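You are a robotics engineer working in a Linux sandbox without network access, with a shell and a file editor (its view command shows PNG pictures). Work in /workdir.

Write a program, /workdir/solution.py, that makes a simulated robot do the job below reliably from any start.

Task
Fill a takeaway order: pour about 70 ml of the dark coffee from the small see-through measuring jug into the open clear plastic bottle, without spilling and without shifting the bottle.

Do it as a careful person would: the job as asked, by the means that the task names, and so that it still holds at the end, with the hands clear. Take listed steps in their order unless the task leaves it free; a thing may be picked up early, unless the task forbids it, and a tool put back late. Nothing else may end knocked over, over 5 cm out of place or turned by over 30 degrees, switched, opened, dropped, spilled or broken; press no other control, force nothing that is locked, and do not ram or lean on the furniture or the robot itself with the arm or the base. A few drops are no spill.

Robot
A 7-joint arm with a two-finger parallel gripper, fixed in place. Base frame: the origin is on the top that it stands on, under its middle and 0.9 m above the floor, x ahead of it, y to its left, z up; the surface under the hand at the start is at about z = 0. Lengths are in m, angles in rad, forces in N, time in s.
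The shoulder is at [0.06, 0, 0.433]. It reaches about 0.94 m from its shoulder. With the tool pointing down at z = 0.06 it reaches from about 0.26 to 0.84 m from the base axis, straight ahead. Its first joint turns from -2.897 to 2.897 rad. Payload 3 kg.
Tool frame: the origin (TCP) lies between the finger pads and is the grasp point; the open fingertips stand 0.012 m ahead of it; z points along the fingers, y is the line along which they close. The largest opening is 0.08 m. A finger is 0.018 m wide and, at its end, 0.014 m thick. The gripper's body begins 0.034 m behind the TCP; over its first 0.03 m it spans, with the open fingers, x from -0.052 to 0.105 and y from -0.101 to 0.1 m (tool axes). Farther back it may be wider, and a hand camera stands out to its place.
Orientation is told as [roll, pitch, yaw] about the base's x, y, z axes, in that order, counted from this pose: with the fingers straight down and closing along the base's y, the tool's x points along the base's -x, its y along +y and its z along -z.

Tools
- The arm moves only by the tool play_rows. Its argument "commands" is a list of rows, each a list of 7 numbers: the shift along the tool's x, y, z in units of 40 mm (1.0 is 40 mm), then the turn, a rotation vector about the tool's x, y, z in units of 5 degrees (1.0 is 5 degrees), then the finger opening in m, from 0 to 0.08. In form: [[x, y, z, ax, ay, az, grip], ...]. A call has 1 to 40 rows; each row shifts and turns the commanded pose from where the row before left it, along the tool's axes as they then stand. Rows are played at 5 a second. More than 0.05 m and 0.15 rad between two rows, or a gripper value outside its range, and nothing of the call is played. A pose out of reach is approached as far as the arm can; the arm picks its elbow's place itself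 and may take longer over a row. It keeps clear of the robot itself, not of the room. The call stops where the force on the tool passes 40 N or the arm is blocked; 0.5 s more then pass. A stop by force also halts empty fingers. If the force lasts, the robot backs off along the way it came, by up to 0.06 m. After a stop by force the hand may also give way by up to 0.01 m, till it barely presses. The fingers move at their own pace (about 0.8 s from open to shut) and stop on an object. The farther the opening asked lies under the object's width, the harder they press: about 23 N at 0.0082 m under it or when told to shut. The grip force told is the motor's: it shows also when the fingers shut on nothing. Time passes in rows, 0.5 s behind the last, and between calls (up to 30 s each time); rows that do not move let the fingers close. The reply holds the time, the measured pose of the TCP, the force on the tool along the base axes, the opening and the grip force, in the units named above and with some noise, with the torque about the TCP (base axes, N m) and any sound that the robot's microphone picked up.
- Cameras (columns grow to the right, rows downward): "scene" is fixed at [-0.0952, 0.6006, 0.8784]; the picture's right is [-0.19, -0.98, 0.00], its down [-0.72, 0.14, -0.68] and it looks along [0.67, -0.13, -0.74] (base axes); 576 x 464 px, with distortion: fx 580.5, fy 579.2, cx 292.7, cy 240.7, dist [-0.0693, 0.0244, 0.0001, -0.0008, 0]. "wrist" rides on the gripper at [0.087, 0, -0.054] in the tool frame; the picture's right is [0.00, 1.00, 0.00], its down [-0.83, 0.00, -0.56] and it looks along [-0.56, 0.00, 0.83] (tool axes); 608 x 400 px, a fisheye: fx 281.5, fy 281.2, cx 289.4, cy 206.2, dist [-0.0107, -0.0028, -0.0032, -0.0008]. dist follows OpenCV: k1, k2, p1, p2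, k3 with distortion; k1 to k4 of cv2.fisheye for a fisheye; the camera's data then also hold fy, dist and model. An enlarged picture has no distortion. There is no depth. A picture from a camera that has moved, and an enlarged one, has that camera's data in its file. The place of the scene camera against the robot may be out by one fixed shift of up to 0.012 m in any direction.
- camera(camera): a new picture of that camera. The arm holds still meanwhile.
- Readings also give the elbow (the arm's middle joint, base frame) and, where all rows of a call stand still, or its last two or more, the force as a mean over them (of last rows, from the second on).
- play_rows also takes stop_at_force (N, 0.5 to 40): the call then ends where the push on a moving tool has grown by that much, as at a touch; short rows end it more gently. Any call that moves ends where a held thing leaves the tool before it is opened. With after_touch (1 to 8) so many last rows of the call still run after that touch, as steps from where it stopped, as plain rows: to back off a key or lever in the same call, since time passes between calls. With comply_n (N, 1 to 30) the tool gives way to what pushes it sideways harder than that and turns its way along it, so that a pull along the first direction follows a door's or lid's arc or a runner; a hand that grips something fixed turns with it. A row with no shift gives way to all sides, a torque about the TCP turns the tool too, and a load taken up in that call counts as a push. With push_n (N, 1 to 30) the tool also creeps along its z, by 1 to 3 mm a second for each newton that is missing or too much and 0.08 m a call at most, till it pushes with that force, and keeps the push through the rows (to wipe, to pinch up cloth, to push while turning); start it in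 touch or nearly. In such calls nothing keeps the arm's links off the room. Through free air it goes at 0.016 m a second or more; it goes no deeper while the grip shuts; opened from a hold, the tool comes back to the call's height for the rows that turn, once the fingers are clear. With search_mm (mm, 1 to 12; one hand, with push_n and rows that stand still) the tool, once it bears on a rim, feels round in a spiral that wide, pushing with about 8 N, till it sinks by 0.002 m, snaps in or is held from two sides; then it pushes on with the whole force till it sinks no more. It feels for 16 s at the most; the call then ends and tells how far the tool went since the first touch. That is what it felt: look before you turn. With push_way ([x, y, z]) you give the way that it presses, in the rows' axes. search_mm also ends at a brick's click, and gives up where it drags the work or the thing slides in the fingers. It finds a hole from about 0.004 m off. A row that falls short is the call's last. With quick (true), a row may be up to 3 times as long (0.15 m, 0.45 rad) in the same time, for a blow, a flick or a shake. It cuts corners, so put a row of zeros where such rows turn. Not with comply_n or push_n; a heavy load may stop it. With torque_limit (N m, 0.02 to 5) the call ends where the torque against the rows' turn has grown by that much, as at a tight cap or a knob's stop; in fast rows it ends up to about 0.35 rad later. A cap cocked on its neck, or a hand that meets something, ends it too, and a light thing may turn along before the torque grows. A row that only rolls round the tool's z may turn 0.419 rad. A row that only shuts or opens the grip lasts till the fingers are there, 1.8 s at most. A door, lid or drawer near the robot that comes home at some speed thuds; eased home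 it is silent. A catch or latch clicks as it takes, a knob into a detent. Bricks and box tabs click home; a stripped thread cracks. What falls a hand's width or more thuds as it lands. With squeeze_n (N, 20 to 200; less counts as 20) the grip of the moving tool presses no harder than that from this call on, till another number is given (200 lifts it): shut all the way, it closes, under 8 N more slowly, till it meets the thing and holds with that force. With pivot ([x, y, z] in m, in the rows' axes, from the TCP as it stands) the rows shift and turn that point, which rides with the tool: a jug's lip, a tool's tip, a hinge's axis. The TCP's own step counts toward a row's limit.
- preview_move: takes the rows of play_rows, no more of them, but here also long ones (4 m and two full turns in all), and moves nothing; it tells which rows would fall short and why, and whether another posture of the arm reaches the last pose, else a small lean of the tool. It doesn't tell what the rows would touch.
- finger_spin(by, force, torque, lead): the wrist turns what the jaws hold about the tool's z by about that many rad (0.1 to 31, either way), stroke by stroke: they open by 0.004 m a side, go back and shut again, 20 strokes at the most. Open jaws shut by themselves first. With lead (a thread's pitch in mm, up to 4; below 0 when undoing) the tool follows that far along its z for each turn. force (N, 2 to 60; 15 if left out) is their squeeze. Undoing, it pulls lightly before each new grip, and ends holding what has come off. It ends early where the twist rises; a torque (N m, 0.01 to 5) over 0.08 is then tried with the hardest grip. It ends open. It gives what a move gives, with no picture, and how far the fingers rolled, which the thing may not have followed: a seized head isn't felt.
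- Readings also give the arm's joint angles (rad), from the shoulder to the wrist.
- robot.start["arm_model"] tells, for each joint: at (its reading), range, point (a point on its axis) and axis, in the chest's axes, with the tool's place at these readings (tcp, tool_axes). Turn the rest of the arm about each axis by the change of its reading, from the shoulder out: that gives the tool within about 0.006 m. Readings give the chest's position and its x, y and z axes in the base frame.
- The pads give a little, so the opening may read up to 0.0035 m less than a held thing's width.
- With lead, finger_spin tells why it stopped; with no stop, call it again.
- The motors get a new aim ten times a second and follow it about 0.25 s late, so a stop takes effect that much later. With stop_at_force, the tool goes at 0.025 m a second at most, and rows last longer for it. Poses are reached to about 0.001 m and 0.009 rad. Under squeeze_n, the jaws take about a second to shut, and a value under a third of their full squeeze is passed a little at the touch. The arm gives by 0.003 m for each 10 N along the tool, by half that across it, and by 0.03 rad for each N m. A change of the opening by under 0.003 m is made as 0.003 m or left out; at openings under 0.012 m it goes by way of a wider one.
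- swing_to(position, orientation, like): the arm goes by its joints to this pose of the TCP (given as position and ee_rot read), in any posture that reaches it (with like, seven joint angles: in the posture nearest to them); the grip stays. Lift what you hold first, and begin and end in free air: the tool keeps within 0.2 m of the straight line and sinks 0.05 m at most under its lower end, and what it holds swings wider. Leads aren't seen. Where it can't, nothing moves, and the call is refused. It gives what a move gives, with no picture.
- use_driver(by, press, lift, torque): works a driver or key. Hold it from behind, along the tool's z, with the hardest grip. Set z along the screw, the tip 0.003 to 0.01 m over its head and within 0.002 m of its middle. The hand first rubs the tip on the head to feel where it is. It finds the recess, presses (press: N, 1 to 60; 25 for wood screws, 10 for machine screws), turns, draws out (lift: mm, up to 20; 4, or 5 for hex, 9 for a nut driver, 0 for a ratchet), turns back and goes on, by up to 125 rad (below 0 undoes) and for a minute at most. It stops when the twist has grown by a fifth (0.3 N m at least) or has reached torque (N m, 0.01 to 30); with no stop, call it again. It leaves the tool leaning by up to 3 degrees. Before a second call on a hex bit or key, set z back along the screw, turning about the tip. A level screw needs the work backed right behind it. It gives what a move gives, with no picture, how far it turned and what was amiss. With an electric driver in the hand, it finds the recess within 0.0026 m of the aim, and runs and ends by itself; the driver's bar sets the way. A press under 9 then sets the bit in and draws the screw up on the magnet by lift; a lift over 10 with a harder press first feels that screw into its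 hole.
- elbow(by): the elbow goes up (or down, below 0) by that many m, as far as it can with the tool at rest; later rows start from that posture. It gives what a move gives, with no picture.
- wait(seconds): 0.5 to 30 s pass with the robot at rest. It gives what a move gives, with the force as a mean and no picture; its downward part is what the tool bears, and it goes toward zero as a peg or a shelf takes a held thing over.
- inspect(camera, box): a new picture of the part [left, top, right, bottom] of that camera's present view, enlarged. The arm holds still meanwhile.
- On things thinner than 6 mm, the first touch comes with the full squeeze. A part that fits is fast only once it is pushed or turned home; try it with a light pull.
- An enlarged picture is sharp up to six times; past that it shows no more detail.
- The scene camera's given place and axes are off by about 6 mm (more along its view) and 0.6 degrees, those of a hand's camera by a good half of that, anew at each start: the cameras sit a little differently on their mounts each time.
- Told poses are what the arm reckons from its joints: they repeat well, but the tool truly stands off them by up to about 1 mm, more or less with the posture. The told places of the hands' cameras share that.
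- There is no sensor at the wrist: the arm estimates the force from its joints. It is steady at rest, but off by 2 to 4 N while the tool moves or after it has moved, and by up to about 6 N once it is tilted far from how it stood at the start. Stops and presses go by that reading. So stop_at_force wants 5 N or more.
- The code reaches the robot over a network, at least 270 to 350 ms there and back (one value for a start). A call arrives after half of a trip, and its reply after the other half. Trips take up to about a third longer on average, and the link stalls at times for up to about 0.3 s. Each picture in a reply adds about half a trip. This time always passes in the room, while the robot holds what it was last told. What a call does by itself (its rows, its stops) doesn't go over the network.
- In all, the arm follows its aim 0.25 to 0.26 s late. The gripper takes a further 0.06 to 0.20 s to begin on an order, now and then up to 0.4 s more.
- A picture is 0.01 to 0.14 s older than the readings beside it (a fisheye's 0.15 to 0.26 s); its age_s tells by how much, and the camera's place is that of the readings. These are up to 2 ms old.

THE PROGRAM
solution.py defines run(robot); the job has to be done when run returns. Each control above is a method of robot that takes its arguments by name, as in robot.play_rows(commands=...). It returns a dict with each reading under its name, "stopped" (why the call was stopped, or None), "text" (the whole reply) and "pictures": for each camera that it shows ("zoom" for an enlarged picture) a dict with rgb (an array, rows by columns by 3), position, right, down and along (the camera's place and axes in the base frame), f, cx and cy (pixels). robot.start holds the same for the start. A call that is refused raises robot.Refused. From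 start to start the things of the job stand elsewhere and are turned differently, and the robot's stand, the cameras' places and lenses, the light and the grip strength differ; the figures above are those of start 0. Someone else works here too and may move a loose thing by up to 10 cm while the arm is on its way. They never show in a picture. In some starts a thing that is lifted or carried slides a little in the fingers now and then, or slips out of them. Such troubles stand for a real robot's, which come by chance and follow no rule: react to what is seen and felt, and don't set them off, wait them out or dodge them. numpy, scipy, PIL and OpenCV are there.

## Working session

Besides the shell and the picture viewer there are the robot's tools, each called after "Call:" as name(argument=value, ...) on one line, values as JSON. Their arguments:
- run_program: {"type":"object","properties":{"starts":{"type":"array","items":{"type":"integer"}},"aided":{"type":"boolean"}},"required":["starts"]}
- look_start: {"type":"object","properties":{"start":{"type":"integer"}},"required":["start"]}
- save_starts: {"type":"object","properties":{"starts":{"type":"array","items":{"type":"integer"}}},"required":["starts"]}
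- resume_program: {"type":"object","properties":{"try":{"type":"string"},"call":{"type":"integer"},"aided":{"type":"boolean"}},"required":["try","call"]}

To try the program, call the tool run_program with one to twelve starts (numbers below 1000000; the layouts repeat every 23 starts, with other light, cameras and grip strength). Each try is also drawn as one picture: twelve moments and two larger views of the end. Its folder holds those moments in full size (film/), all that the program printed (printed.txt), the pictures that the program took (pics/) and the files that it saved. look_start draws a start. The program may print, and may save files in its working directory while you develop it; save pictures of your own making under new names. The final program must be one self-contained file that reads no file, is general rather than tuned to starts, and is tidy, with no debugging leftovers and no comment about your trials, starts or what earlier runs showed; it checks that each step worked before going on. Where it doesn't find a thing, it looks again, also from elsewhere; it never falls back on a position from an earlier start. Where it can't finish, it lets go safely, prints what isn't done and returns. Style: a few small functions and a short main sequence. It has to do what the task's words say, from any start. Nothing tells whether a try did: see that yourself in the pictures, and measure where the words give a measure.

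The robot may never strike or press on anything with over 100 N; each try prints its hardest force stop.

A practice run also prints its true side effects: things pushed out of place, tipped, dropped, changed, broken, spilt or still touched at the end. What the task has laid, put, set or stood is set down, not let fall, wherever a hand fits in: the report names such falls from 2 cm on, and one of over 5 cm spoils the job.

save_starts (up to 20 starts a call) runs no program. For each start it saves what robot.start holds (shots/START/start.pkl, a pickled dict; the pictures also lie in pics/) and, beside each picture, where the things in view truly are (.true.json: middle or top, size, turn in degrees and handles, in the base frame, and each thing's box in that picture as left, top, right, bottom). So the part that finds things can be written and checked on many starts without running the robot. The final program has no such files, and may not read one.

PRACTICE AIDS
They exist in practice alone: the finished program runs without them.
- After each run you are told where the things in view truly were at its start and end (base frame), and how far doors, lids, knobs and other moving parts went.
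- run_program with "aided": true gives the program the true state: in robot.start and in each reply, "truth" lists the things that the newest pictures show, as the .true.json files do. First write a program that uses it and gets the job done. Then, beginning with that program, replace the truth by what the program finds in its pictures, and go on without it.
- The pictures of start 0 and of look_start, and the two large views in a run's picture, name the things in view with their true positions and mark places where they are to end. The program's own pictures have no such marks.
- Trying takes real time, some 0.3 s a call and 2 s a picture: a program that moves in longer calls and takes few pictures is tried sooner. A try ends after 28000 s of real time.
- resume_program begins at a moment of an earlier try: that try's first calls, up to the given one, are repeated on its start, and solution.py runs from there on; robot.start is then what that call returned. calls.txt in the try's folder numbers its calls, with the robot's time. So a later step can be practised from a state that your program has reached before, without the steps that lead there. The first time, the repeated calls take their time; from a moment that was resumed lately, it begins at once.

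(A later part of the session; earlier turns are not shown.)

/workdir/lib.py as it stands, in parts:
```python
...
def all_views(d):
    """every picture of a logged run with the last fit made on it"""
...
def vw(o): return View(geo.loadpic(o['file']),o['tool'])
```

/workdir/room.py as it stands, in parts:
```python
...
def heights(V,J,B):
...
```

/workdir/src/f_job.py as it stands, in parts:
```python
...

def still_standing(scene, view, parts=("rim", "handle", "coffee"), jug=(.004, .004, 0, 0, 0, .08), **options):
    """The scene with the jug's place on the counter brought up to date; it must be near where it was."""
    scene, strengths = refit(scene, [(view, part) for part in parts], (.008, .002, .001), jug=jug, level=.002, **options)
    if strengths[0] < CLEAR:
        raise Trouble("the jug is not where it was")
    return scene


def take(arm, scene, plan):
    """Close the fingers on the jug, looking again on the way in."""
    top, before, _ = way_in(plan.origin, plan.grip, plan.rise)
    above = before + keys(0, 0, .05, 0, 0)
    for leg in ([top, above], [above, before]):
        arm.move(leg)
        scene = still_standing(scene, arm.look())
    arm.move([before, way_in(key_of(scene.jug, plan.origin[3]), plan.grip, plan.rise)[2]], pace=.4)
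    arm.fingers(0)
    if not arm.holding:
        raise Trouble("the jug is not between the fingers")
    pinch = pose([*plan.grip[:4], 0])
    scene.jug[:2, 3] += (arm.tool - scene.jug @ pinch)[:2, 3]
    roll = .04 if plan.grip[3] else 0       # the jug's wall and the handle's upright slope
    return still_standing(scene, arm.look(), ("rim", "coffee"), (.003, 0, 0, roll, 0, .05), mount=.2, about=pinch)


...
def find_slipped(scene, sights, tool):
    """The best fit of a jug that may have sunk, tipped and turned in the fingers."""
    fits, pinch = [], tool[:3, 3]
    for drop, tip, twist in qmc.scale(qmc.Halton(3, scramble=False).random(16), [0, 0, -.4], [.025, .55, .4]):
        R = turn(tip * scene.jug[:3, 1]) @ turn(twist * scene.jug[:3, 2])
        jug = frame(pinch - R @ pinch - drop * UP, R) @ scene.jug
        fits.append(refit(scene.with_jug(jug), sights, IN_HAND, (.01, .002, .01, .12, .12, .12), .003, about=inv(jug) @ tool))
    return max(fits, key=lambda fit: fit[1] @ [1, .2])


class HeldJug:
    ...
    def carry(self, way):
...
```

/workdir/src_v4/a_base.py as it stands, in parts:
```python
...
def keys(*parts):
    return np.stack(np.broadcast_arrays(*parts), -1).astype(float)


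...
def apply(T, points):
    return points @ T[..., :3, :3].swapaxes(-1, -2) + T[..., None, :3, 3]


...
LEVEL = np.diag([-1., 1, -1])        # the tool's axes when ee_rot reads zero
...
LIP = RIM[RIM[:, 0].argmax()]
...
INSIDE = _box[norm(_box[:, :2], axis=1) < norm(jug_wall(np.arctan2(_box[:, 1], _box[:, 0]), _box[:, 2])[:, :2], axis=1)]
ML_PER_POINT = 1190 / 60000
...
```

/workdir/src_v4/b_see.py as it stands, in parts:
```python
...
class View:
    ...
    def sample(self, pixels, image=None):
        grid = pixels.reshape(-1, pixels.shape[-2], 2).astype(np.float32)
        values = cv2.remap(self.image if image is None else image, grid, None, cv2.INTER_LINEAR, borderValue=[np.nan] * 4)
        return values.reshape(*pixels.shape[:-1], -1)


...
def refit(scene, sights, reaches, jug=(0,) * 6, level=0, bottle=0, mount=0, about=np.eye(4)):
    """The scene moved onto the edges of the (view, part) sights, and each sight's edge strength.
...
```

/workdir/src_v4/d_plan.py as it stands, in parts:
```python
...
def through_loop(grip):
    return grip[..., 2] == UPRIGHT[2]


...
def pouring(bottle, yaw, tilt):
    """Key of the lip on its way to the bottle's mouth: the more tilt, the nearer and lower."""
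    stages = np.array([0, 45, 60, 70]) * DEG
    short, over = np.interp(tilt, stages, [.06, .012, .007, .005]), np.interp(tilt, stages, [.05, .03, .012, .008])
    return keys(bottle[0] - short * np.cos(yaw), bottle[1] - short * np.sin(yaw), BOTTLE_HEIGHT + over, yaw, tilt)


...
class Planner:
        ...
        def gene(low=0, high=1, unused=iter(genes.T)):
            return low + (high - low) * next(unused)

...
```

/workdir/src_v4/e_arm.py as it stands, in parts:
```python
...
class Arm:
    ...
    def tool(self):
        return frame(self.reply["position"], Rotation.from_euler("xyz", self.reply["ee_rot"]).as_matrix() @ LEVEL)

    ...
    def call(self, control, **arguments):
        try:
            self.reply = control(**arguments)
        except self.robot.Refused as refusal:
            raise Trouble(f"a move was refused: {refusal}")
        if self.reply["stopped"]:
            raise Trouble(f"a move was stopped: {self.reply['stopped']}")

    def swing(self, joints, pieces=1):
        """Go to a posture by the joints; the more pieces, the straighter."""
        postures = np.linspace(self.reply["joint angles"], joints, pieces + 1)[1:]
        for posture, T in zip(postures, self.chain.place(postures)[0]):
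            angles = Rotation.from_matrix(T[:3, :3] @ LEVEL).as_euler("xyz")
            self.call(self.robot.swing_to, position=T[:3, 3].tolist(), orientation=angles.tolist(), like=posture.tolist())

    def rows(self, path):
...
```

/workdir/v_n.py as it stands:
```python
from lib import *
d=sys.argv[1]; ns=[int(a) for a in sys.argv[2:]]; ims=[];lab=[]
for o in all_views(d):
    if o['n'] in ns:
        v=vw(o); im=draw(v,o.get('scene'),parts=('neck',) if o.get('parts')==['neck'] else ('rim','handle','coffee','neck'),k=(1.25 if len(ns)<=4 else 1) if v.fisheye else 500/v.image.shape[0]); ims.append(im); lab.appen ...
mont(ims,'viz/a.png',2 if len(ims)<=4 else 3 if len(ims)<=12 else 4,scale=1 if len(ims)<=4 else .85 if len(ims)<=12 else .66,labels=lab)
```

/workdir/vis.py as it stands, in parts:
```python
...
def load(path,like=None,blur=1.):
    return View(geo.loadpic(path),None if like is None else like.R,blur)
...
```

View /workdir/runs/037_start230/film.png

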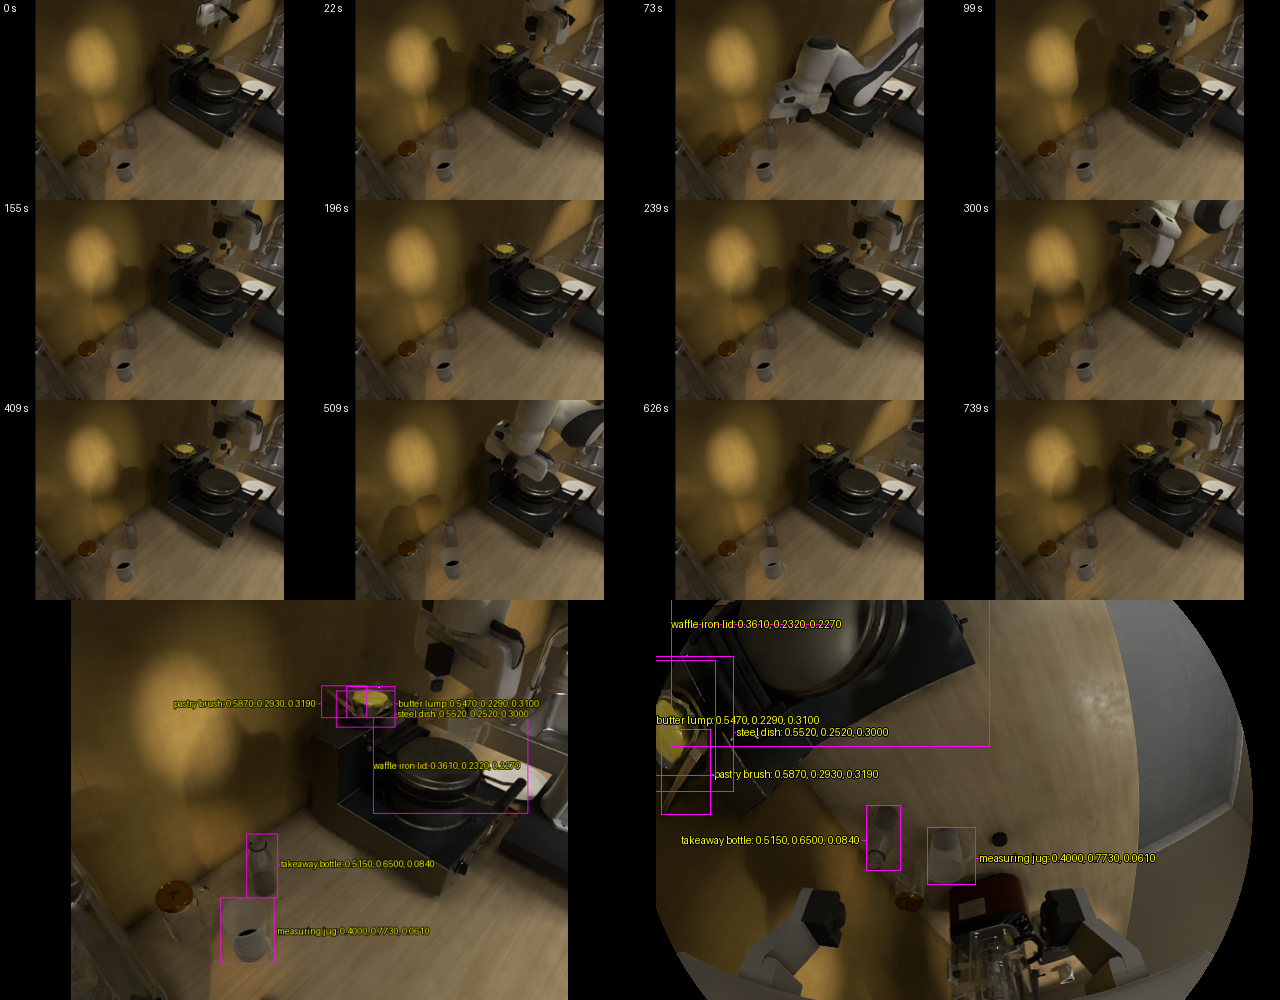

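```bash
cd /workdir && cat lib.py && OMP_NUM_THREADS=1 python - <<'E'
from lib import *
L=pickle.load(open('runs/037_start230/log.pkl','rb')); n=0
for e in L:
    if e[0]=='call': n+=1
    if e[0]=='plan': print('PLAN')
    if e[0]=='fit' and len(e[1])==3: print(n,e[1],e[3].round(2),e[2]['jug'][:2,3].round(4), e[5][:3,3].round(3))
E
```

```text
import pickle,time,sys,glob,json,os
import geo; from mont import mont; from trueroom import true_things,true_height
for f in sorted(glob.glob('/workdir/src/[a-f]_*.py')): exec(compile(open(f).read(),f,'exec'))
np.set_printoptions(precision=3,suppress=True,linewidth=150)
CAMAX=np.array([[0,1,0],[-.826,0,-.564],[-.564,0,.826]]).T; CAM=np.array([.087,0,-.054])
def loadv(path,like=None):
    pic=geo.loadpic(path)
    if like is None:
        R=Rotation.from_matrix(np.array([pic['right'],pic['down'],pic['along']]).T@CAMAX.T).as_matrix()
        return View(pic,frame(pic['position']-R@CAM,R))
    return View(pic,like.tool)
def loadrun(d):
    out={}; last=None
    for f in sorted(glob.glob(d+'/pics/*.png')):
        n=f.split('/')[-1][:-4]
        if 'wrist' in n: last=out[n]=loadv(f)
        elif 'zoom' in n: out[n]=loadv(f,last)
    return out
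def draw(v,sc=None,parts=('rim','handle','coffee','neck'),k=1.,gain=.6):
    im=cv2.resize((255*(v.pic['rgb']/255.)**gain).astype(np.uint8) if hasattr(v,'pic') else (255*(v.picture['rgb']/255.)**gain).astype(np.uint8),None,fx=k,fy=k)
    if sc is not None:
      for c,col in zip(parts,[(255,0,0),(0,255,0),(0,160,255),(255,0,255)]):
        for u in (v.pixels(sc.outline(c),sc.mount)+.5)*k-.5:
            if 0<=u[0]<im.shape[1]-1 and 0<=u[1]<im.shape[0]-1: im[int(round(u[1])),int(round(u[0]))]=col
    return im
RUNS={int(d.split('start')[1]):d for d in sorted(glob.glob('/workdir/runs/01[2-4]_start*'))}
def yaw_of(T): return np.arctan2(T[1,0],T[0,0])
def held_views(d):
    """(view, scene, q) for each wrist picture after the plan"""
    L=pickle.load(open(d+'/log.pkl','rb')); files=sorted(f for f in glob.glob(d+'/pics/*.png') if '000_' not in f); out=[]; k=-1; planned=False; truth=None
    for e in L:
        if e[0]=='call':
            if 'position' in e[2]: tool=frame(e[2]['position'],Rotation.from_euler('xyz',e[2]['ee_rot']).as_matrix()@LEVEL)
            if e[1] in('camera','inspect'):
                k+=1; out.append(dict(file=files[k],tool=tool,planned=planned,truth={t['name']:t for t in e[2].get('truth') or []}))
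        elif e[0]=='fit': out[-1].update(scene=Scene(**e[2]),q=e[3],ml=e[4])
        elif e[0]=='plan': planned=True
    for o in out: o['view']=View(geo.loadpic(o['file']),o['tool'])
    return out
def all_views(d):
    """every picture of a logged run with the last fit made on it"""
    L=pickle.load(open(d+'/log.pkl','rb')); files=sorted(f for f in glob.glob(d+'/pics/*.png') if '000_' not in f); out=[]; k=-1; n=0; tool=None; held=False
    for e in L:
        if e[0]=='call':
            n+=1
            if 'position' in e[2]: tool=frame(e[2]['position'],Rotation.from_euler('xyz',e[2]['ee_rot']).as_matrix()@LEVEL)
            if e[1] in('camera','inspect'):
                k+=1; out.append(dict(n=n,file=files[k] if k<len(files) else None,tool=tool,truth={t['name']:t for t in e[2].get('truth') or []}))
        elif e[0]=='fit': out[-1].update(scene=Scene(**e[2]),q=e[3],ml=e[4],parts=e[1])
        elif e[0]=='held': out[-1].update(key=e[1],hold=e[2],t=e[4])
    return out
def vw(o): return View(geo.loadpic(o['file']),o['tool'])
PLAN
31 ['rim', 'handle', 'coffee'] [0.58 0.4  0.77] [0.414 0.775] [0.321 0.761 0.138]
33 ['rim', 'handle', 'coffee'] [0.36 0.21 0.63] [0.413 0.775] [0.32  0.762 0.086]
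PLAN
67 ['rim', 'handle', 'coffee'] [0.56 0.44 0.78] [0.415 0.775] [0.322 0.761 0.137]
69 ['rim', 'handle', 'coffee'] [0.38 0.31 0.63] [0.413 0.775] [0.32  0.762 0.088]
PLAN
109 ['rim', 'handle', 'coffee'] [0.59 0.51 0.58] [0.414 0.776] [0.317 0.769 0.137]
111 ['rim', 'handle', 'coffee'] [0.34 0.39 0.47] [0.413 0.775] [0.316 0.77  0.087]
PLAN
151 ['rim', 'handle', 'coffee'] [0.6  0.51 0.61] [0.414 0.775] [0.317 0.77  0.137]
153 ['rim', 'handle', 'coffee'] [0.39 0.39 0.5 ] [0.413 0.775] [0.316 0.77  0.088]
PLAN
187 ['rim', 'handle', 'coffee'] [0.67 0.42 0.62] [0.414 0.775] [0.323 0.758 0.138]
189 ['rim', 'handle', 'coffee'] [0.52 0.4  0.52] [0.414 0.774] [0.324 0.757 0.086]
PLAN
245 ['rim', 'handle', 'coffee'] [0.64 0.59 0.53] [0.397 0.745] [0.297 0.717 0.167]
247 ['rim', 'handle', 'coffee'] [0.61 0.49 0.46] [0.397 0.745] [0.298 0.718 0.118]
PLAN
335 ['rim', 'handle', 'coffee'] [0.65 0.28 0.78] [0.399 0.746] [0.381 0.706 0.196]
337 ['rim', 'handle', 'coffee'] [0.59 0.27 0.66] [0.4   0.748] [0.381 0.707 0.147]
```

```bash
cd /workdir && OMP_NUM_THREADS=1 python v_n.py runs/037_start230 31 33 111 189
```

```text
(no output)
```

View /workdir/viz/a.png

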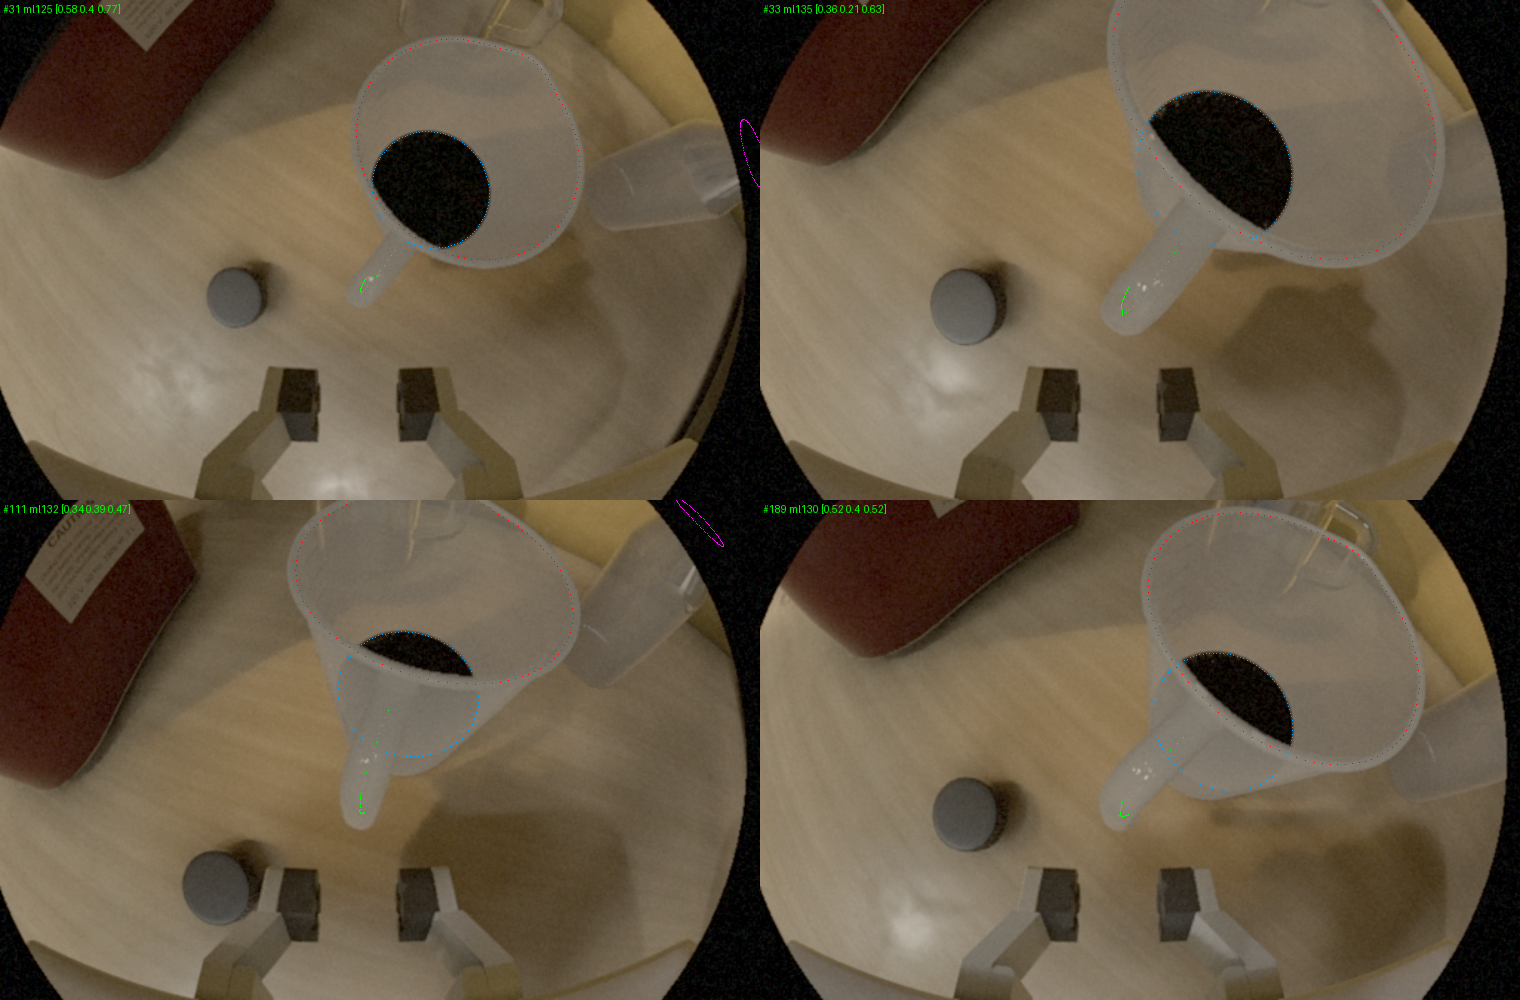

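```bash
cd /workdir && ls runs | tail -28 && cat > t_app.py <<'E'
from lib import *
rows=[]
for d in sorted(glob.glob('runs/0[2-9]*_start*'))[-12:]:
    if not os.path.exists(d+'/log.pkl'): continue
    try: V=all_views(d)
    except Exception as e: print(d,e); continue
    prev=None; chain={}
    for o in V:
        if o.get('parts') and len(o['parts'])>5: chain={m:o['scene'] for m in (0,.3,.6,1.)}
        if o.get('parts')==['rim','handle','coffee'] and chain and o['file']:
            v=vw(o); j=o['truth'].get('measuring jug'); s='%s #%d'%(d[5:],o['n'])
            for m in chain:
                sc,q=refit(chain[m],[(v,p) for p in o['parts']],(.008,.002,.001),jug=(.004,.004,0,0,0,.08),level=.002,mount=m); chain[m]=sc
                err=(apply(sc.jug,np.array([[-.016,0,.061]]))[0]-j['centre'])[:2]*1000 if j else np.zeros(2)
                s+=' | %.2f %.2f e%4.1f %4.1f ml%.0f'%(q[0],q[1],*err,sc.ml)
            print(s)
E
OMP_NUM_THREADS=1 timeout 550 python t_app.py
```

```text
019_start73
020_start70
021_start70
022_start73
023_start73
024_start200
024_start201
025_start210
026_start213
027_start233
027_start236
028_start10
029_start10
030_start10
031_start10
032_start217
032_start226
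032_start229
033_start229
034_start229
035_start221
035_start227
035_start229
036_start214
036_start220
036_start225
036_start230
037_start230
032_start226 #31 | 0.63 0.30 e-1.4  0.5 ml116 | 0.64 0.30 e-1.1  0.4 ml116 | 0.64 0.30 e-1.1  0.4 ml115 | 0.64 0.30 e-1.2  0.6 ml115
032_start226 #33 | 0.61 0.30 e-1.5 -0.4 ml116 | 0.61 0.30 e-1.1 -0.3 ml114 | 0.60 0.30 e-0.8  0.1 ml113 | 0.60 0.30 e-0.8  0.3 ml112
032_start229 #31 | 0.64 0.30 e-0.1 -1.2 ml91 | 0.65 0.29 e-0.1 -0.8 ml91 | 0.65 0.29 e 0.0 -0.7 ml90 | 0.65 0.29 e 0.2 -0.7 ml90
032_start229 #33 | 0.65 0.27 e-0.2 -1.1 ml95 | 0.65 0.27 e-0.2 -1.0 ml95 | 0.66 0.27 e-0.2 -1.2 ml96 | 0.66 0.28 e-0.1 -1.3 ml97
035_start221 #33 | 0.70 0.30 e-0.0  0.6 ml88 | 0.70 0.31 e-0.0 -0.2 ml87 | 0.70 0.31 e 0.0 -0.6 ml85 | 0.71 0.31 e 0.0 -0.6 ml85
035_start221 #35 | 0.67 0.24 e 0.2  0.7 ml94 | 0.70 0.24 e 0.3  0.4 ml92 | 0.70 0.25 e 0.4  0.5 ml93 | 0.70 0.26 e 0.4  0.5 ml94
035_start227 #29 | 0.67 0.21 e-2.5 -0.5 ml108 | 0.67 0.21 e-2.4 -0.3 ml108 | 0.67 0.22 e-2.4 -0.0 ml109 | 0.67 0.22 e-2.3  0.0 ml109
035_start227 #31 | 0.59 0.62 e-1.7 -0.9 ml107 | 0.61 0.62 e-1.8 -0.8 ml106 | 0.62 0.62 e-1.9 -0.5 ml108 | 0.62 0.62 e-1.9 -0.3 ml109
035_start227 #87 | 0.69 0.36 e-0.5 -0.8 ml105 | 0.69 0.36 e-0.5 -0.4 ml104 | 0.69 0.36 e-0.6 -0.3 ml104 | 0.69 0.36 e-0.8 -0.2 ml103
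035_start227 #89 | 0.51 0.18 e 0.0 -1.0 ml109 | 0.60 0.18 e 0.2 -0.6 ml106 | 0.60 0.17 e-0.4 -0.9 ml107 | 0.60 0.19 e-0.8 -0.9 ml107
035_start227 #180 | 0.62 0.28 e-0.8 -0.8 ml42 | 0.62 0.28 e-0.7 -0.6 ml42 | 0.62 0.28 e-0.8 -0.5 ml43 | 0.62 0.28 e-1.0 -0.5 ml43
035_start227 #182 | 0.60 0.17 e-0.1 -0.9 ml41 | 0.62 0.17 e-0.4 -0.8 ml43 | 0.63 0.18 e-0.9 -0.4 ml46 | 0.63 0.19 e-1.1 -0.4 ml48
035_start229 #31 | 0.67 0.41 e 0.1 -1.1 ml91 | 0.67 0.41 e-0.5 -1.0 ml92 | 0.67 0.41 e-0.5 -0.9 ml92 | 0.67 0.41 e-0.2 -0.9 ml93
035_start229 #33 | 0.66 0.35 e-0.1 -1.2 ml94 | 0.66 0.35 e-0.2 -0.9 ml94 | 0.67 0.35 e-0.0 -0.7 ml94 | 0.67 0.35 e 0.2 -0.7 ml94
035_start229 #87 | 0.61 0.36 e 0.2 -1.3 ml94 | 0.61 0.36 e 0.0 -1.0 ml93 | 0.61 0.36 e-0.2 -0.8 ml93 | 0.61 0.36 e-0.2 -0.7 ml92
035_start229 #89 | 0.64 0.47 e 1.9 -2.0 ml95 | 0.71 0.55 e 0.7 -0.5 ml95 | 0.71 0.55 e 0.8 -0.4 ml95 | 0.71 0.55 e 0.7 -0.5 ml95
035_start229 #201 | 0.67 0.41 e 0.8 -1.0 ml26 | 0.68 0.41 e 1.0 -1.7 ml27 | 0.68 0.41 e 1.0 -1.7 ml27 | 0.68 0.41 e 1.0 -1.6 ml27
035_start229 #203 | 0.75 0.31 e 1.4 -1.6 ml24 | 0.75 0.32 e 1.0 -1.7 ml25 | 0.75 0.32 e 0.9 -1.6 ml25 | 0.75 0.32 e 0.9 -1.5 ml25
035_start229 #252 | 0.63 0.40 e 0.5 -1.0 ml28 | 0.64 0.40 e 0.0 -1.4 ml29 | 0.64 0.40 e-0.0 -1.3 ml29 | 0.64 0.40 e-0.1 -1.2 ml29
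035_start229 #254 | 0.68 0.37 e 0.3 -1.4 ml27 | 0.67 0.38 e 0.0 -1.4 ml26 | 0.67 0.38 e-0.0 -1.2 ml26 | 0.67 0.37 e-0.0 -1.1 ml26
035_start229 #297 | 0.63 0.40 e 0.9 -1.5 ml28 | 0.64 0.39 e 0.3 -1.8 ml29 | 0.64 0.39 e 0.3 -1.8 ml29 | 0.64 0.39 e 0.4 -1.7 ml29
035_start229 #299 | 0.67 0.36 e 1.0 -1.9 ml26 | 0.67 0.37 e 0.7 -1.8 ml26 | 0.68 0.37 e 0.7 -1.6 ml27 | 0.68 0.37 e 0.8 -1.4 ml27
036_start214 #31 | 0.63 0.56 e 0.2 -0.1 ml116 | 0.64 0.57 e 0.6  0.1 ml117 | 0.64 0.57 e 0.5  0.4 ml118 | 0.64 0.57 e 0.2  1.0 ml118
036_start214 #33 | 0.60 0.55 e 0.5 -0.5 ml122 | 0.60 0.55 e 0.5 -0.4 ml122 | 0.60 0.55 e 0.4  0.1 ml122 | 0.61 0.55 e 0.1  0.8 ml122
036_start214 #90 | 0.65 0.54 e 0.5  0.9 ml121 | 0.66 0.53 e 1.0  0.2 ml122 | 0.67 0.53 e 1.0  0.3 ml123 | 0.66 0.54 e 0.6  0.7 ml125
036_start214 #92 | 0.67 0.43 e 0.4  0.5 ml128 | 0.67 0.42 e 0.7  0.1 ml129 | 0.67 0.43 e 0.5  0.3 ml129 | 0.68 0.43 e 0.2  0.8 ml130
036_start214 #181 | 0.65 0.50 e-1.3 -0.0 ml48 | 0.68 0.52 e-1.6  0.0 ml48 | 0.68 0.52 e-1.2  0.5 ml49 | 0.68 0.52 e-1.0  1.2 ml51
036_start214 #183 | 0.54 0.44 e-1.1  0.3 ml53 | 0.62 0.45 e-1.3  0.0 ml52 | 0.62 0.44 e-0.9  0.6 ml54 | 0.62 0.42 e-0.8  1.2 ml56
036_start214 #227 | 0.68 0.54 e-1.2 -0.2 ml46 | 0.68 0.54 e-1.1 -0.2 ml47 | 0.68 0.54 e-0.9  0.2 ml47 | 0.68 0.54 e-0.8  0.9 ml48
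036_start214 #229 | 0.58 0.51 e-1.0  0.1 ml52 | 0.63 0.51 e-1.0  0.0 ml51 | 0.63 0.51 e-0.9  0.5 ml52 | 0.63 0.51 e-0.9  1.0 ml53
036_start220 #31 | 0.72 0.50 e 0.3  0.6 ml123 | 0.73 0.50 e-0.4  0.4 ml122 | 0.73 0.50 e-0.7  0.4 ml122 | 0.73 0.50 e-0.7  0.4 ml122
036_start220 #33 | 0.71 0.35 e 0.6  0.3 ml126 | 0.71 0.35 e-0.1  0.1 ml125 | 0.71 0.35 e-0.2  0.2 ml125 | 0.71 0.35 e-0.3  0.2 ml125
036_start225 #31 | 0.66 0.33 e 0.3  0.2 ml90 | 0.66 0.33 e 0.4  0.6 ml89 | 0.66 0.33 e 0.3  0.8 ml89 | 0.66 0.33 e 0.5  0.8 ml90
036_start225 #33 | 0.63 0.19 e 0.2  0.4 ml93 | 0.64 0.19 e 0.2  0.7 ml94 | 0.64 0.19 e 0.6  0.7 ml96 | 0.64 0.19 e 0.8  0.7 ml98
036_start225 #83 | 0.68 0.45 e 0.8  0.2 ml87 | 0.68 0.47 e 0.4  0.0 ml86 | 0.68 0.48 e-0.0  0.2 ml85 | 0.68 0.48 e-0.2  0.4 ml84
036_start225 #85 | 0.65 0.41 e 0.5 -0.0 ml90 | 0.66 0.43 e-0.2  0.1 ml90 | 0.66 0.43 e-0.2  0.1 ml90 | 0.66 0.43 e-0.1  0.1 ml90
036_start225 #181 | 0.59 0.44 e 0.9 -0.1 ml21 | 0.62 0.44 e 0.8  0.9 ml21 | 0.62 0.44 e 0.9  1.4 ml23 | 0.62 0.44 e 1.0  1.7 ml26
036_start225 #183 | 0.56 0.38 e 0.7  0.0 ml23 | 0.57 0.38 e 0.4  0.8 ml28 | 0.58 0.40 e 0.7  1.4 ml32 | 0.58 0.40 e 0.9  1.5 ml34
036_start230 #31 | 0.61 0.44 e 1.2 -1.3 ml125 | 0.73 0.42 e-0.1 -1.7 ml124 | 0.73 0.39 e-0.2 -1.7 ml123 | 0.73 0.37 e 0.1 -1.5 ml125
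036_start230 #33 | 0.50 0.14 e 1.4 -2.9 ml124 | 0.67 0.25 e-0.4 -1.8 ml128 | 0.68 0.25 e-0.2 -1.8 ml128 | 0.67 0.26 e 0.1 -1.5 ml128
036_start230 #95 | 0.64 0.61 e 1.3 -0.3 ml125 | 0.68 0.63 e 0.4 -0.9 ml127 | 0.68 0.63 e 0.9 -0.8 ml127 | 0.68 0.64 e 1.2 -0.6 ml128
036_start230 #97 | 0.60 0.54 e 0.8 -0.3 ml131 | 0.69 0.59 e-0.4 -1.0 ml131 | 0.68 0.60 e 0.1 -0.9 ml133 | 0.68 0.62 e 0.6 -0.6 ml135
036_start230 #177 | 0.66 0.63 e 0.7 -0.3 ml96 | 0.68 0.65 e-0.3 -0.7 ml99 | 0.68 0.65 e 0.0 -0.7 ml100 | 0.68 0.65 e 0.3 -0.7 ml100
036_start230 #179 | 0.63 0.54 e 0.2 -0.3 ml101 | 0.68 0.58 e-0.8 -0.8 ml102 | 0.67 0.59 e-0.5 -0.7 ml104 | 0.67 0.60 e-0.1 -0.7 ml105
036_start230 #253 | 0.67 0.63 e-0.1 -0.3 ml98 | 0.68 0.63 e-0.1 -0.5 ml99 | 0.67 0.63 e 0.4 -0.4 ml100 | 0.67 0.63 e 0.7 -0.4 ml101
036_start230 #255 | 0.65 0.55 e-0.1 -0.3 ml102 | 0.67 0.59 e-0.8 -0.7 ml103 | 0.67 0.61 e-0.4 -0.7 ml106 | 0.67 0.61 e-0.1 -0.6 ml107
036_start230 #329 | 0.67 0.63 e 0.5 -0.1 ml98 | 0.68 0.65 e 0.1 -0.6 ml99 | 0.68 0.65 e 0.4 -0.6 ml100 | 0.68 0.65 e 0.8 -0.5 ml100
036_start230 #331 | 0.65 0.55 e 0.1 -0.1 ml102 | 0.68 0.60 e-0.6 -0.6 ml103 | 0.68 0.61 e-0.1 -0.5 ml105 | 0.67 0.62 e 0.3 -0.4 ml107
036_start230 #401 | 0.61 0.52 e 2.4  0.6 ml94 | 0.66 0.57 e 0.8 -0.1 ml97 | 0.66 0.57 e 1.1 -0.3 ml98 | 0.66 0.58 e 1.3 -0.3 ml99
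036_start230 #403 | 0.52 0.32 e 4.2  1.0 ml92 | 0.67 0.46 e 0.4 -0.2 ml100 | 0.67 0.47 e 0.6 -0.2 ml101 | 0.67 0.49 e 0.8 -0.2 ml103
036_start230 #475 | 0.63 0.53 e 2.3  0.2 ml94 | 0.66 0.56 e 1.2 -0.1 ml96 | 0.66 0.57 e 1.3 -0.2 ml97 | 0.66 0.58 e 1.3 -0.2 ml99
036_start230 #477 | 0.59 0.36 e 2.2  0.4 ml100 | 0.66 0.46 e 0.8 -0.1 ml100 | 0.66 0.48 e 0.9 -0.2 ml101 | 0.66 0.48 e 0.9 -0.3 ml101
036_start230 #577 | 0.62 0.50 e 2.6 -0.3 ml70 | 0.66 0.56 e 0.8 -0.7 ml74 | 0.66 0.56 e 1.2 -0.7 ml75 | 0.66 0.57 e 1.4 -0.7 ml78
036_start230 #579 | 0.55 0.30 e 3.9  0.4 ml73 | 0.67 0.44 e 0.6 -0.6 ml79 | 0.67 0.45 e 0.8 -0.6 ml80 | 0.66 0.46 e 0.9 -0.7 ml81
036_start230 #667 | 0.63 0.50 e 1.7  0.5 ml70 | 0.66 0.55 e 0.1  0.4 ml74 | 0.66 0.56 e 0.4  0.4 ml76 | 0.66 0.56 e 0.7  0.2 ml78
036_start230 #669 | 0.58 0.38 e 1.4  1.0 ml79 | 0.67 0.47 e-0.3  0.8 ml80 | 0.67 0.48 e-0.1  0.7 ml81 | 0.67 0.50 e 0.0  0.5 ml82
037_start230 #31 | 0.58 0.39 e 1.5 -1.6 ml125 | 0.70 0.32 e 0.1 -1.9 ml124 | 0.71 0.32 e-0.2 -1.9 ml123 | 0.71 0.32 e-0.2 -1.7 ml122
037_start230 #33 | 0.36 0.22 e-0.1 -1.6 ml135 | 0.62 0.26 e-0.6 -1.8 ml127 | 0.62 0.26 e-0.4 -1.8 ml127 | 0.62 0.26 e-0.1 -1.6 ml127
037_start230 #67 | 0.55 0.44 e 1.7 -1.1 ml126 | 0.70 0.33 e 0.4 -1.4 ml123 | 0.71 0.33 e-0.0 -1.4 ml123 | 0.71 0.33 e 0.1 -1.2 ml122
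037_start230 #69 | 0.38 0.31 e-0.1 -1.6 ml137 | 0.62 0.32 e-0.5 -1.8 ml128 | 0.63 0.32 e-0.4 -1.7 ml127 | 0.63 0.32 e-0.1 -1.4 ml127
037_start230 #109 | 0.59 0.51 e 1.3 -0.7 ml125 | 0.68 0.48 e-0.4 -1.1 ml127 | 0.68 0.48 e-0.3 -1.1 ml126 | 0.68 0.48 e-0.1 -1.1 ml126
037_start230 #111 | 0.34 0.39 e 0.5 -1.2 ml132 | 0.64 0.41 e-1.0 -1.3 ml131 | 0.64 0.41 e-0.7 -1.3 ml132 | 0.64 0.42 e-0.2 -1.2 ml133
037_start230 #151 | 0.60 0.50 e 1.2 -0.9 ml125 | 0.69 0.55 e-0.5 -1.3 ml127 | 0.69 0.55 e-0.4 -1.4 ml126 | 0.69 0.55 e-0.0 -1.2 ml127
037_start230 #153 | 0.40 0.39 e 0.4 -1.1 ml132 | 0.63 0.40 e-0.6 -1.4 ml130 | 0.63 0.39 e-0.3 -1.4 ml130 | 0.63 0.40 e 0.0 -1.2 ml131
037_start230 #187 | 0.68 0.42 e 1.1 -1.7 ml124 | 0.72 0.42 e 0.4 -2.3 ml125 | 0.72 0.42 e 0.3 -2.3 ml124 | 0.72 0.42 e 0.3 -2.1 ml123
037_start230 #189 | 0.52 0.40 e 0.7 -1.5 ml130 | 0.68 0.43 e-0.2 -2.2 ml129 | 0.69 0.43 e 0.0 -2.2 ml129 | 0.68 0.43 e 0.3 -1.9 ml130
037_start230 #245 | 0.64 0.59 e 1.0 -0.1 ml124 | 0.69 0.62 e-0.1 -1.1 ml126 | 0.69 0.63 e-0.2 -1.4 ml127 | 0.69 0.63 e 0.2 -1.3 ml127
037_start230 #247 | 0.61 0.50 e 0.4 -0.6 ml129 | 0.68 0.59 e-1.0 -1.4 ml130 | 0.68 0.59 e-0.5 -1.3 ml131 | 0.68 0.60 e-0.0 -1.1 ml133
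037_start230 #335 | 0.64 0.28 e 1.9 -0.0 ml52 | 0.65 0.28 e 2.0  0.0 ml51 | 0.65 0.28 e 2.2  0.0 ml52 | 0.65 0.29 e 1.8  0.0 ml52
037_start230 #337 | 0.59 0.27 e 2.2 -0.2 ml58 | 0.64 0.27 e 2.4 -0.1 ml56 | 0.64 0.26 e 2.6 -0.1 ml58 | 0.64 0.26 e 2.3 -0.2 ml58
```

```bash
cd /workdir && python - <<'E'
import re
p='src/f_job.py'; s=open(p).read()
s=s.replace('''def still_standing(scene, view, parts=("rim", "handle", "coffee"), jug=(.004, .004, 0, 0, 0, .08), **options):
    """The scene with the jug's place on the counter brought up to date; it must be near where it was."""
    scene, strengths = refit(scene, [(view, part) for part in parts], (.008, .002, .001), jug=jug, level=.002, **options)
''','''def still_standing(scene, view, parts=("rim", "handle", "coffee"), jug=(.004, .004, 0, 0, 0, .08), about=np.eye(4)):
    """The scene with the jug's place on the counter brought up to date; it must be near where it was."""
    sights = [(view, part) for part in parts]
    scene, strengths = refit(scene, sights, (.008, .002, .001), jug=jug, level=.002, mount=.3, about=about)
''')
s=s.replace('''(.003, 0, 0, roll, 0, .05), mount=.2, about=pinch)''','''(.003, 0, 0, roll, 0, .05), about=pinch)''')
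open(p,'w').write(s)
E
awk 'length>120 {print FILENAME":"FNR": "length": "$0}' src/*.py
```

```text
src/b_see.py:34: 122:         values = cv2.remap(self.image if image is None else image, grid, None, cv2.INTER_LINEAR, borderValue=[np.nan] * 4)
src/b_see.py:83: 124:         return replace(self, jug=jug, level=np.sort(INSIDE @ jug[2, :3])[min(int(self.ml / ML_PER_POINT), len(INSIDE) - 1)])
src/b_see.py:119: 123:     """The change of the free quantities that brings most points onto edges, out of many that fit a few drawn at random."""
src/b_see.py:176: 123:     sights = [(view, part) for view in jug_views for part in ("rim", "coffee")] + [(view, "neck") for view in bottle_views]
src/c_room.py:32: 125:     return np.where(view.sample(pixels, depth) > norm(cells - view.place, axis=-1)[..., None], view.sample(pixels, marks), 0)
src/d_plan.py:11: 137: FOREARM = np.array([[0, 0, .062], [0, .07, .064], [.07, .087, .045], [.13, .075, .045], [.19, .035, .06], [.26, 0, .068], [.35, 0, .08]])
src/d_plan.py:84: 124:     """Tool keys high over the grip, just before it, and on it. The handle's loop is entered level, so as not to hook it."""
src/d_plan.py:136: 121:         bends = np.c_[joints - self.chain.range[0], self.chain.range[1] - joints, joints[:, 3] - .55, 2.6 - joints[:, 5]]
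src/d_plan.py:194: 123:             across = keys(*pouring(self.bottle, yaw, 0).T[:2], LIP[2] + lift + .08 * gene() ** 3, yaw, gene() * last[:, 4])
src/d_plan.py:198: 125:         detour = gene()[:, None] * keys(gene(-.15, .15), gene(-.15, .15), .1 * gene() ** 3, gene(-.8, .8), .35 * gene() ** 2)
src/d_plan.py:205: 134:         cost += .01 * norm((origin - here)[:, :2], axis=1) + by_rim * (.004 + .01 * abs(grip[:, 4] + .12)) + .008 * through_loop(grip)
src/d_plan.py:215: 127:         return score, margin, origin, grip, rise, posture, carry.swapaxes(0, 1), [None] * len(genes) if goal is None else stood
src/d_plan.py:218: 121:         """The best plan to take the jug here (if it may roam: anywhere near) and to pour, or to stand it at the goal."""
src/e_arm.py:39: 122:             self.call(self.robot.swing_to, position=T[:3, 3].tolist(), orientation=angles.tolist(), like=posture.tolist())
src/f_job.py:153: 126:         fits.append(refit(scene.with_jug(jug), sights, IN_HAND, (.01, .002, .01, .12, .12, .12), .003, about=inv(jug) @ tool))
```

```bash
cd /workdir && python - <<'E'
def sub(p,*pairs):
    s=open(p).read()
    for a,b in pairs:
        assert s.count(a)==1,(p,a,s.count(a))
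        s=s.replace(a,b)
    open(p,'w').write(s)
sub('src/b_see.py',
('''        values = cv2.remap(self.image if image is None else image, grid, None, cv2.INTER_LINEAR, borderValue=[np.nan] * 4)
''','''        image = self.image if image is None else image
        values = cv2.remap(image, grid, None, cv2.INTER_LINEAR, borderValue=[np.nan] * 4)
'''),
('''        return replace(self, jug=jug, level=np.sort(INSIDE @ jug[2, :3])[min(int(self.ml / ML_PER_POINT), len(INSIDE) - 1)])
''','''        heights = np.sort(INSIDE @ jug[2, :3])
        return replace(self, jug=jug, level=heights[min(int(self.ml / ML_PER_POINT), len(INSIDE) - 1)])
'''),
('''    """The change of the free quantities that brings most points onto edges, out of many that fit a few drawn at random."""
''','''    """The change of the free quantities that brings most points onto edges, out of many drawn at random."""
'''),
('''    sights = [(view, part) for view in jug_views for part in ("rim", "coffee")] + [(view, "neck") for view in bottle_views]
''','''    sights = [(view, part) for view in jug_views for part in ("rim", "coffee")]
    sights += [(view, "neck") for view in bottle_views]
'''))
sub('src/c_room.py',
('''    return np.where(view.sample(pixels, depth) > norm(cells - view.place, axis=-1)[..., None], view.sample(pixels, marks), 0)
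''','''    visible = view.sample(pixels, depth) > norm(cells - view.place, axis=-1)[..., None]
    return np.where(visible, view.sample(pixels, marks), 0)
'''))
sub('src/d_plan.py',
('''FOREARM = np.array([[0, 0, .062], [0, .07, .064], [.07, .087, .045], [.13, .075, .045], [.19, .035, .06], [.26, 0, .068], [.35, 0, .08]])
''','''FOREARM = np.array([[0, 0, .062], [0, .07, .064], [.07, .087, .045], [.13, .075, .045],
                    [.19, .035, .06], [.26, 0, .068], [.35, 0, .08]])
'''),
('''    """Tool keys high over the grip, just before it, and on it. The handle's loop is entered level, so as not to hook it."""
''','''    """Tool keys high over the grip, just before it, and on it. The handle's loop is entered level, lest it hook."""
'''),
('''        bends = np.c_[joints - self.chain.range[0], self.chain.range[1] - joints, joints[:, 3] - .55, 2.6 - joints[:, 5]]
''','''        low, high = self.chain.range
        bends = np.c_[joints - low, high - joints, joints[:, 3] - .55, 2.6 - joints[:, 5]]
'''),
('''            across = keys(*pouring(self.bottle, yaw, 0).T[:2], LIP[2] + lift + .08 * gene() ** 3, yaw, gene() * last[:, 4])
''','''            height = LIP[2] + lift + .08 * gene() ** 3
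            across = keys(*pouring(self.bottle, yaw, 0).T[:2], height, yaw, gene() * last[:, 4])
'''),
('''        detour = gene()[:, None] * keys(gene(-.15, .15), gene(-.15, .15), .1 * gene() ** 3, gene(-.8, .8), .35 * gene() ** 2)
''','''        detour = gene()[:, None] * keys(gene(-.15, .15), gene(-.15, .15), .1 * gene() ** 3,
                                        gene(-.8, .8), .35 * gene() ** 2)
'''),
('''        cost += .01 * norm((origin - here)[:, :2], axis=1) + by_rim * (.004 + .01 * abs(grip[:, 4] + .12)) + .008 * through_loop(grip)
''','''        cost += .01 * norm((origin - here)[:, :2], axis=1)
        cost += by_rim * (.004 + .01 * abs(grip[:, 4] + .12)) + .008 * through_loop(grip)
'''),
('''        return score, margin, origin, grip, rise, posture, carry.swapaxes(0, 1), [None] * len(genes) if goal is None else stood
''','''        goals = [None] * len(genes) if goal is None else stood
        return score, margin, origin, grip, rise, posture, carry.swapaxes(0, 1), goals
'''),
('''        """The best plan to take the jug here (if it may roam: anywhere near) and to pour, or to stand it at the goal."""
''','''        """The best plan to take the jug here (with roam: anywhere near) and to pour, or to stand it at the goal."""
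'''))
sub('src/e_arm.py',
('''            angles = Rotation.from_matrix(T[:3, :3] @ LEVEL).as_euler("xyz")
            self.call(self.robot.swing_to, position=T[:3, 3].tolist(), orientation=angles.tolist(), like=posture.tolist())
''','''            angles = Rotation.from_matrix(T[:3, :3] @ LEVEL).as_euler("xyz").tolist()
            self.call(self.robot.swing_to, position=T[:3, 3].tolist(), orientation=angles, like=posture.tolist())
'''))
sub('src/f_job.py',
('''    fits, pinch = [], tool[:3, 3]
''','''    fits, pinch, play = [], tool[:3, 3], (.01, .002, .01, .12, .12, .12)
'''),
('''IN_HAND, (.01, .002, .01, .12, .12, .12), .003, about''','''IN_HAND, play, .003, about'''))
E
awk 'length>120 {print FILENAME":"FNR": "length": "$0}' src/*.py; ./mk.sh x_log.py x_guard.py; python -c "print([(s,s%23) for s in (231,232,235,238,239,241,242,245,251)])"
```

```text
1078 solution.py
[(231, 1), (232, 2), (235, 5), (238, 8), (239, 9), (241, 11), (242, 12), (245, 15), (251, 21)]
```

Call:
run_program(starts=[231,232,235], aided=true)

```text
start 231: the program ran to its end; ended at 497 s after 275 calls; force stops 0; side effects: none; picture: runs/038_start231/film.png
truly, at the start (base frame, m): measuring jug middle [0.366, 0.607, 0.061], turned 106.0 degrees; takeaway bottle middle [0.288, 0.738, 0.084], turned -118.0 degrees; butter lump middle [0.547, 0.229, 0.31], turned -90.0 degrees; pastry brush middle [0.587, 0.293, 0.319], turned 12.0 degrees; steel dish middle [0.552, 0.252, 0.3], turned -90.0 degrees; waffle iron lid middle [0.361, 0.232, 0.227], turned to -0.0 degrees (shut 0.0, open 86.0); waffle iron middle [0.392, 0.232, 0.14], turned -90.0 degrees
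truly, at the end (base frame, m): measuring jug middle [0.365, 0.607, 0.061], turned 106.0 degrees; takeaway bottle middle [0.288, 0.738, 0.084], turned -118.0 degrees; waffle iron lid middle [0.361, 0.232, 0.227], turned to -0.0 degrees (shut 0.0, open 86.0); pastry brush middle [0.587, 0.293, 0.319], turned 12.0 degrees; butter lump middle [0.547, 0.229, 0.31], turned -90.0 degrees; steel dish middle [0.552, 0.252, 0.3], turned -90.0 degrees
truly, parts that move: waffle iron lid turns from 0 (shut) to 86 (open) degrees: -0 at the start, -0 to -0 on the way, -0 at the end; waffle heat dial turns from 0 (shut) to 210 (open) degrees: 0 at the start, 0 to 0 on the way, 0 at the end; blender speed dial turns from 0 (shut) to 120 (open) degrees: 0 at the start, 0 to 0 on the way, 0 at the end; frothing disc turns from 0 (shut) to 360 (open) degrees: 0 at the start, 0 to 0 on the way, 0 at the end; blender hood turns from 0 (shut) to 98 (open) degrees: -0 at the start, -0 to -0 on the way, -0 at the end; pulse key slides from 0 (shut) to 2 (open) mm: -0 at the start, -0 to -0 on the way, -0 at the end; drive coupling turns from 0 (shut) to 360 (open) degrees: 0 at the start, 0 to 0 on the way, 0 at the end
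t40 pour  [ 0. -6.] s8 m25 ml 126
Looking again, since a move was stopped: stopped in row 10: the held thing left the tool; the commanded pose is now the measured one.
t125 move rim [38. -7.] s16 m35 ml 126
t244 pour  [  0. -54.] s18 m35 ml 127
Looking again, since the jug has slipped in the fingers.
t394 move  [ 0. -3.] s19 m35 ml 55
Poured about 72 ml; the jug is back in its place.

start 232: the program ran to its end; ended at 206 s after 121 calls; force stops 0; side effects: none; picture: runs/038_start232/film.png
truly, at the start (base frame, m): measuring jug middle [0.295, 0.52, 0.061], turned 3.0 degrees; takeaway bottle middle [0.226, 0.766, 0.084], turned -88.0 degrees; waffle iron lid middle [0.361, 0.182, 0.227], turned to -0.0 degrees (shut 0.0, open 86.0); waffle heat dial middle [0.182, 0.281, 0.064], turned to 0.0 degrees (shut 0.0, open 210.0)
truly, at the end (base frame, m): measuring jug middle [0.295, 0.52, 0.061], turned 4.0 degrees; takeaway bottle middle [0.226, 0.766, 0.084], turned -88.0 degrees; waffle iron lid middle [0.361, 0.182, 0.227], turned to -0.0 degrees (shut 0.0, open 86.0); pastry brush middle [0.587, 0.243, 0.319], turned 12.0 degrees; steel dish middle [0.552, 0.202, 0.3], turned -90.0 degrees; butter lump middle [0.547, 0.179, 0.31], turned -90.0 degrees
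truly, parts that move: waffle iron lid turns from 0 (shut) to 86 (open) degrees: -0 at the start, -0 to -0 on the way, -0 at the end; waffle heat dial turns from 0 (shut) to 210 (open) degrees: 0 at the start, 0 to 0 on the way, 0 at the end; blender hood turns from 0 (shut) to 98 (open) degrees: -0 at the start, -0 to -0 on the way, -0 at the end; blender speed dial turns from 0 (shut) to 120 (open) degrees: 0 at the start, 0 to 0 on the way, 0 at the end; drive coupling turns from 0 (shut) to 360 (open) degrees: 0 at the start, 0 to 0 on the way, 0 at the end; pulse key slides from 0 (shut) to 2 (open) mm: -0 at the start, -0 to -0 on the way, -0 at the end; frothing disc turns from 0 (shut) to 360 (open) degrees: 0 at the start, 0 to 0 on the way, 0 at the end
t39 pour  [  0. -48.] s13 m26 ml 97
Poured about 66 ml; the jug is back in its place.

start 235: the program ran to its end; ended at 232 s after 122 calls; force stops 0; side effects: none; picture: runs/038_start235/film.png
truly, at the start (base frame, m): measuring jug middle [0.472, 0.464, 0.061], turned 70.0 degrees; takeaway bottle middle [0.186, 0.7, 0.084], turned 22.0 degrees; butter lump middle [0.547, 0.179, 0.31], turned -90.0 degrees; steel dish middle [0.552, 0.202, 0.3], turned -90.0 degrees; waffle iron lid middle [0.361, 0.182, 0.227], turned to -0.0 degrees (shut 0.0, open 86.0); pastry brush middle [0.587, 0.243, 0.319], turned 12.0 degrees; waffle iron middle [0.392, 0.182, 0.14], turned -90.0 degrees
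truly, at the end (base frame, m): measuring jug middle [0.471, 0.465, 0.061], turned 70.0 degrees; takeaway bottle middle [0.186, 0.7, 0.084], turned 22.0 degrees; pastry brush middle [0.587, 0.243, 0.319], turned 12.0 degrees; butter lump middle [0.547, 0.179, 0.31], turned -90.0 degrees; steel dish middle [0.552, 0.202, 0.3], turned -90.0 degrees; waffle iron lid middle [0.361, 0.182, 0.227], turned to -0.0 degrees (shut 0.0, open 86.0); waffle iron middle [0.392, 0.182, 0.14], turned -90.0 degrees
truly, parts that move: waffle iron lid turns from 0 (shut) to 86 (open) degrees: -0 at the start, -0 to -0 on the way, -0 at the end; waffle heat dial turns from 0 (shut) to 210 (open) degrees: 0 at the start, 0 to 0 on the way, 0 at the end; blender hood turns from 0 (shut) to 98 (open) degrees: -0 at the start, -0 to -0 on the way, -0 at the end
t42 pour  [  0. -26.] s18 m35 ml 117
Poured about 72 ml; the jug is back in its place.
```

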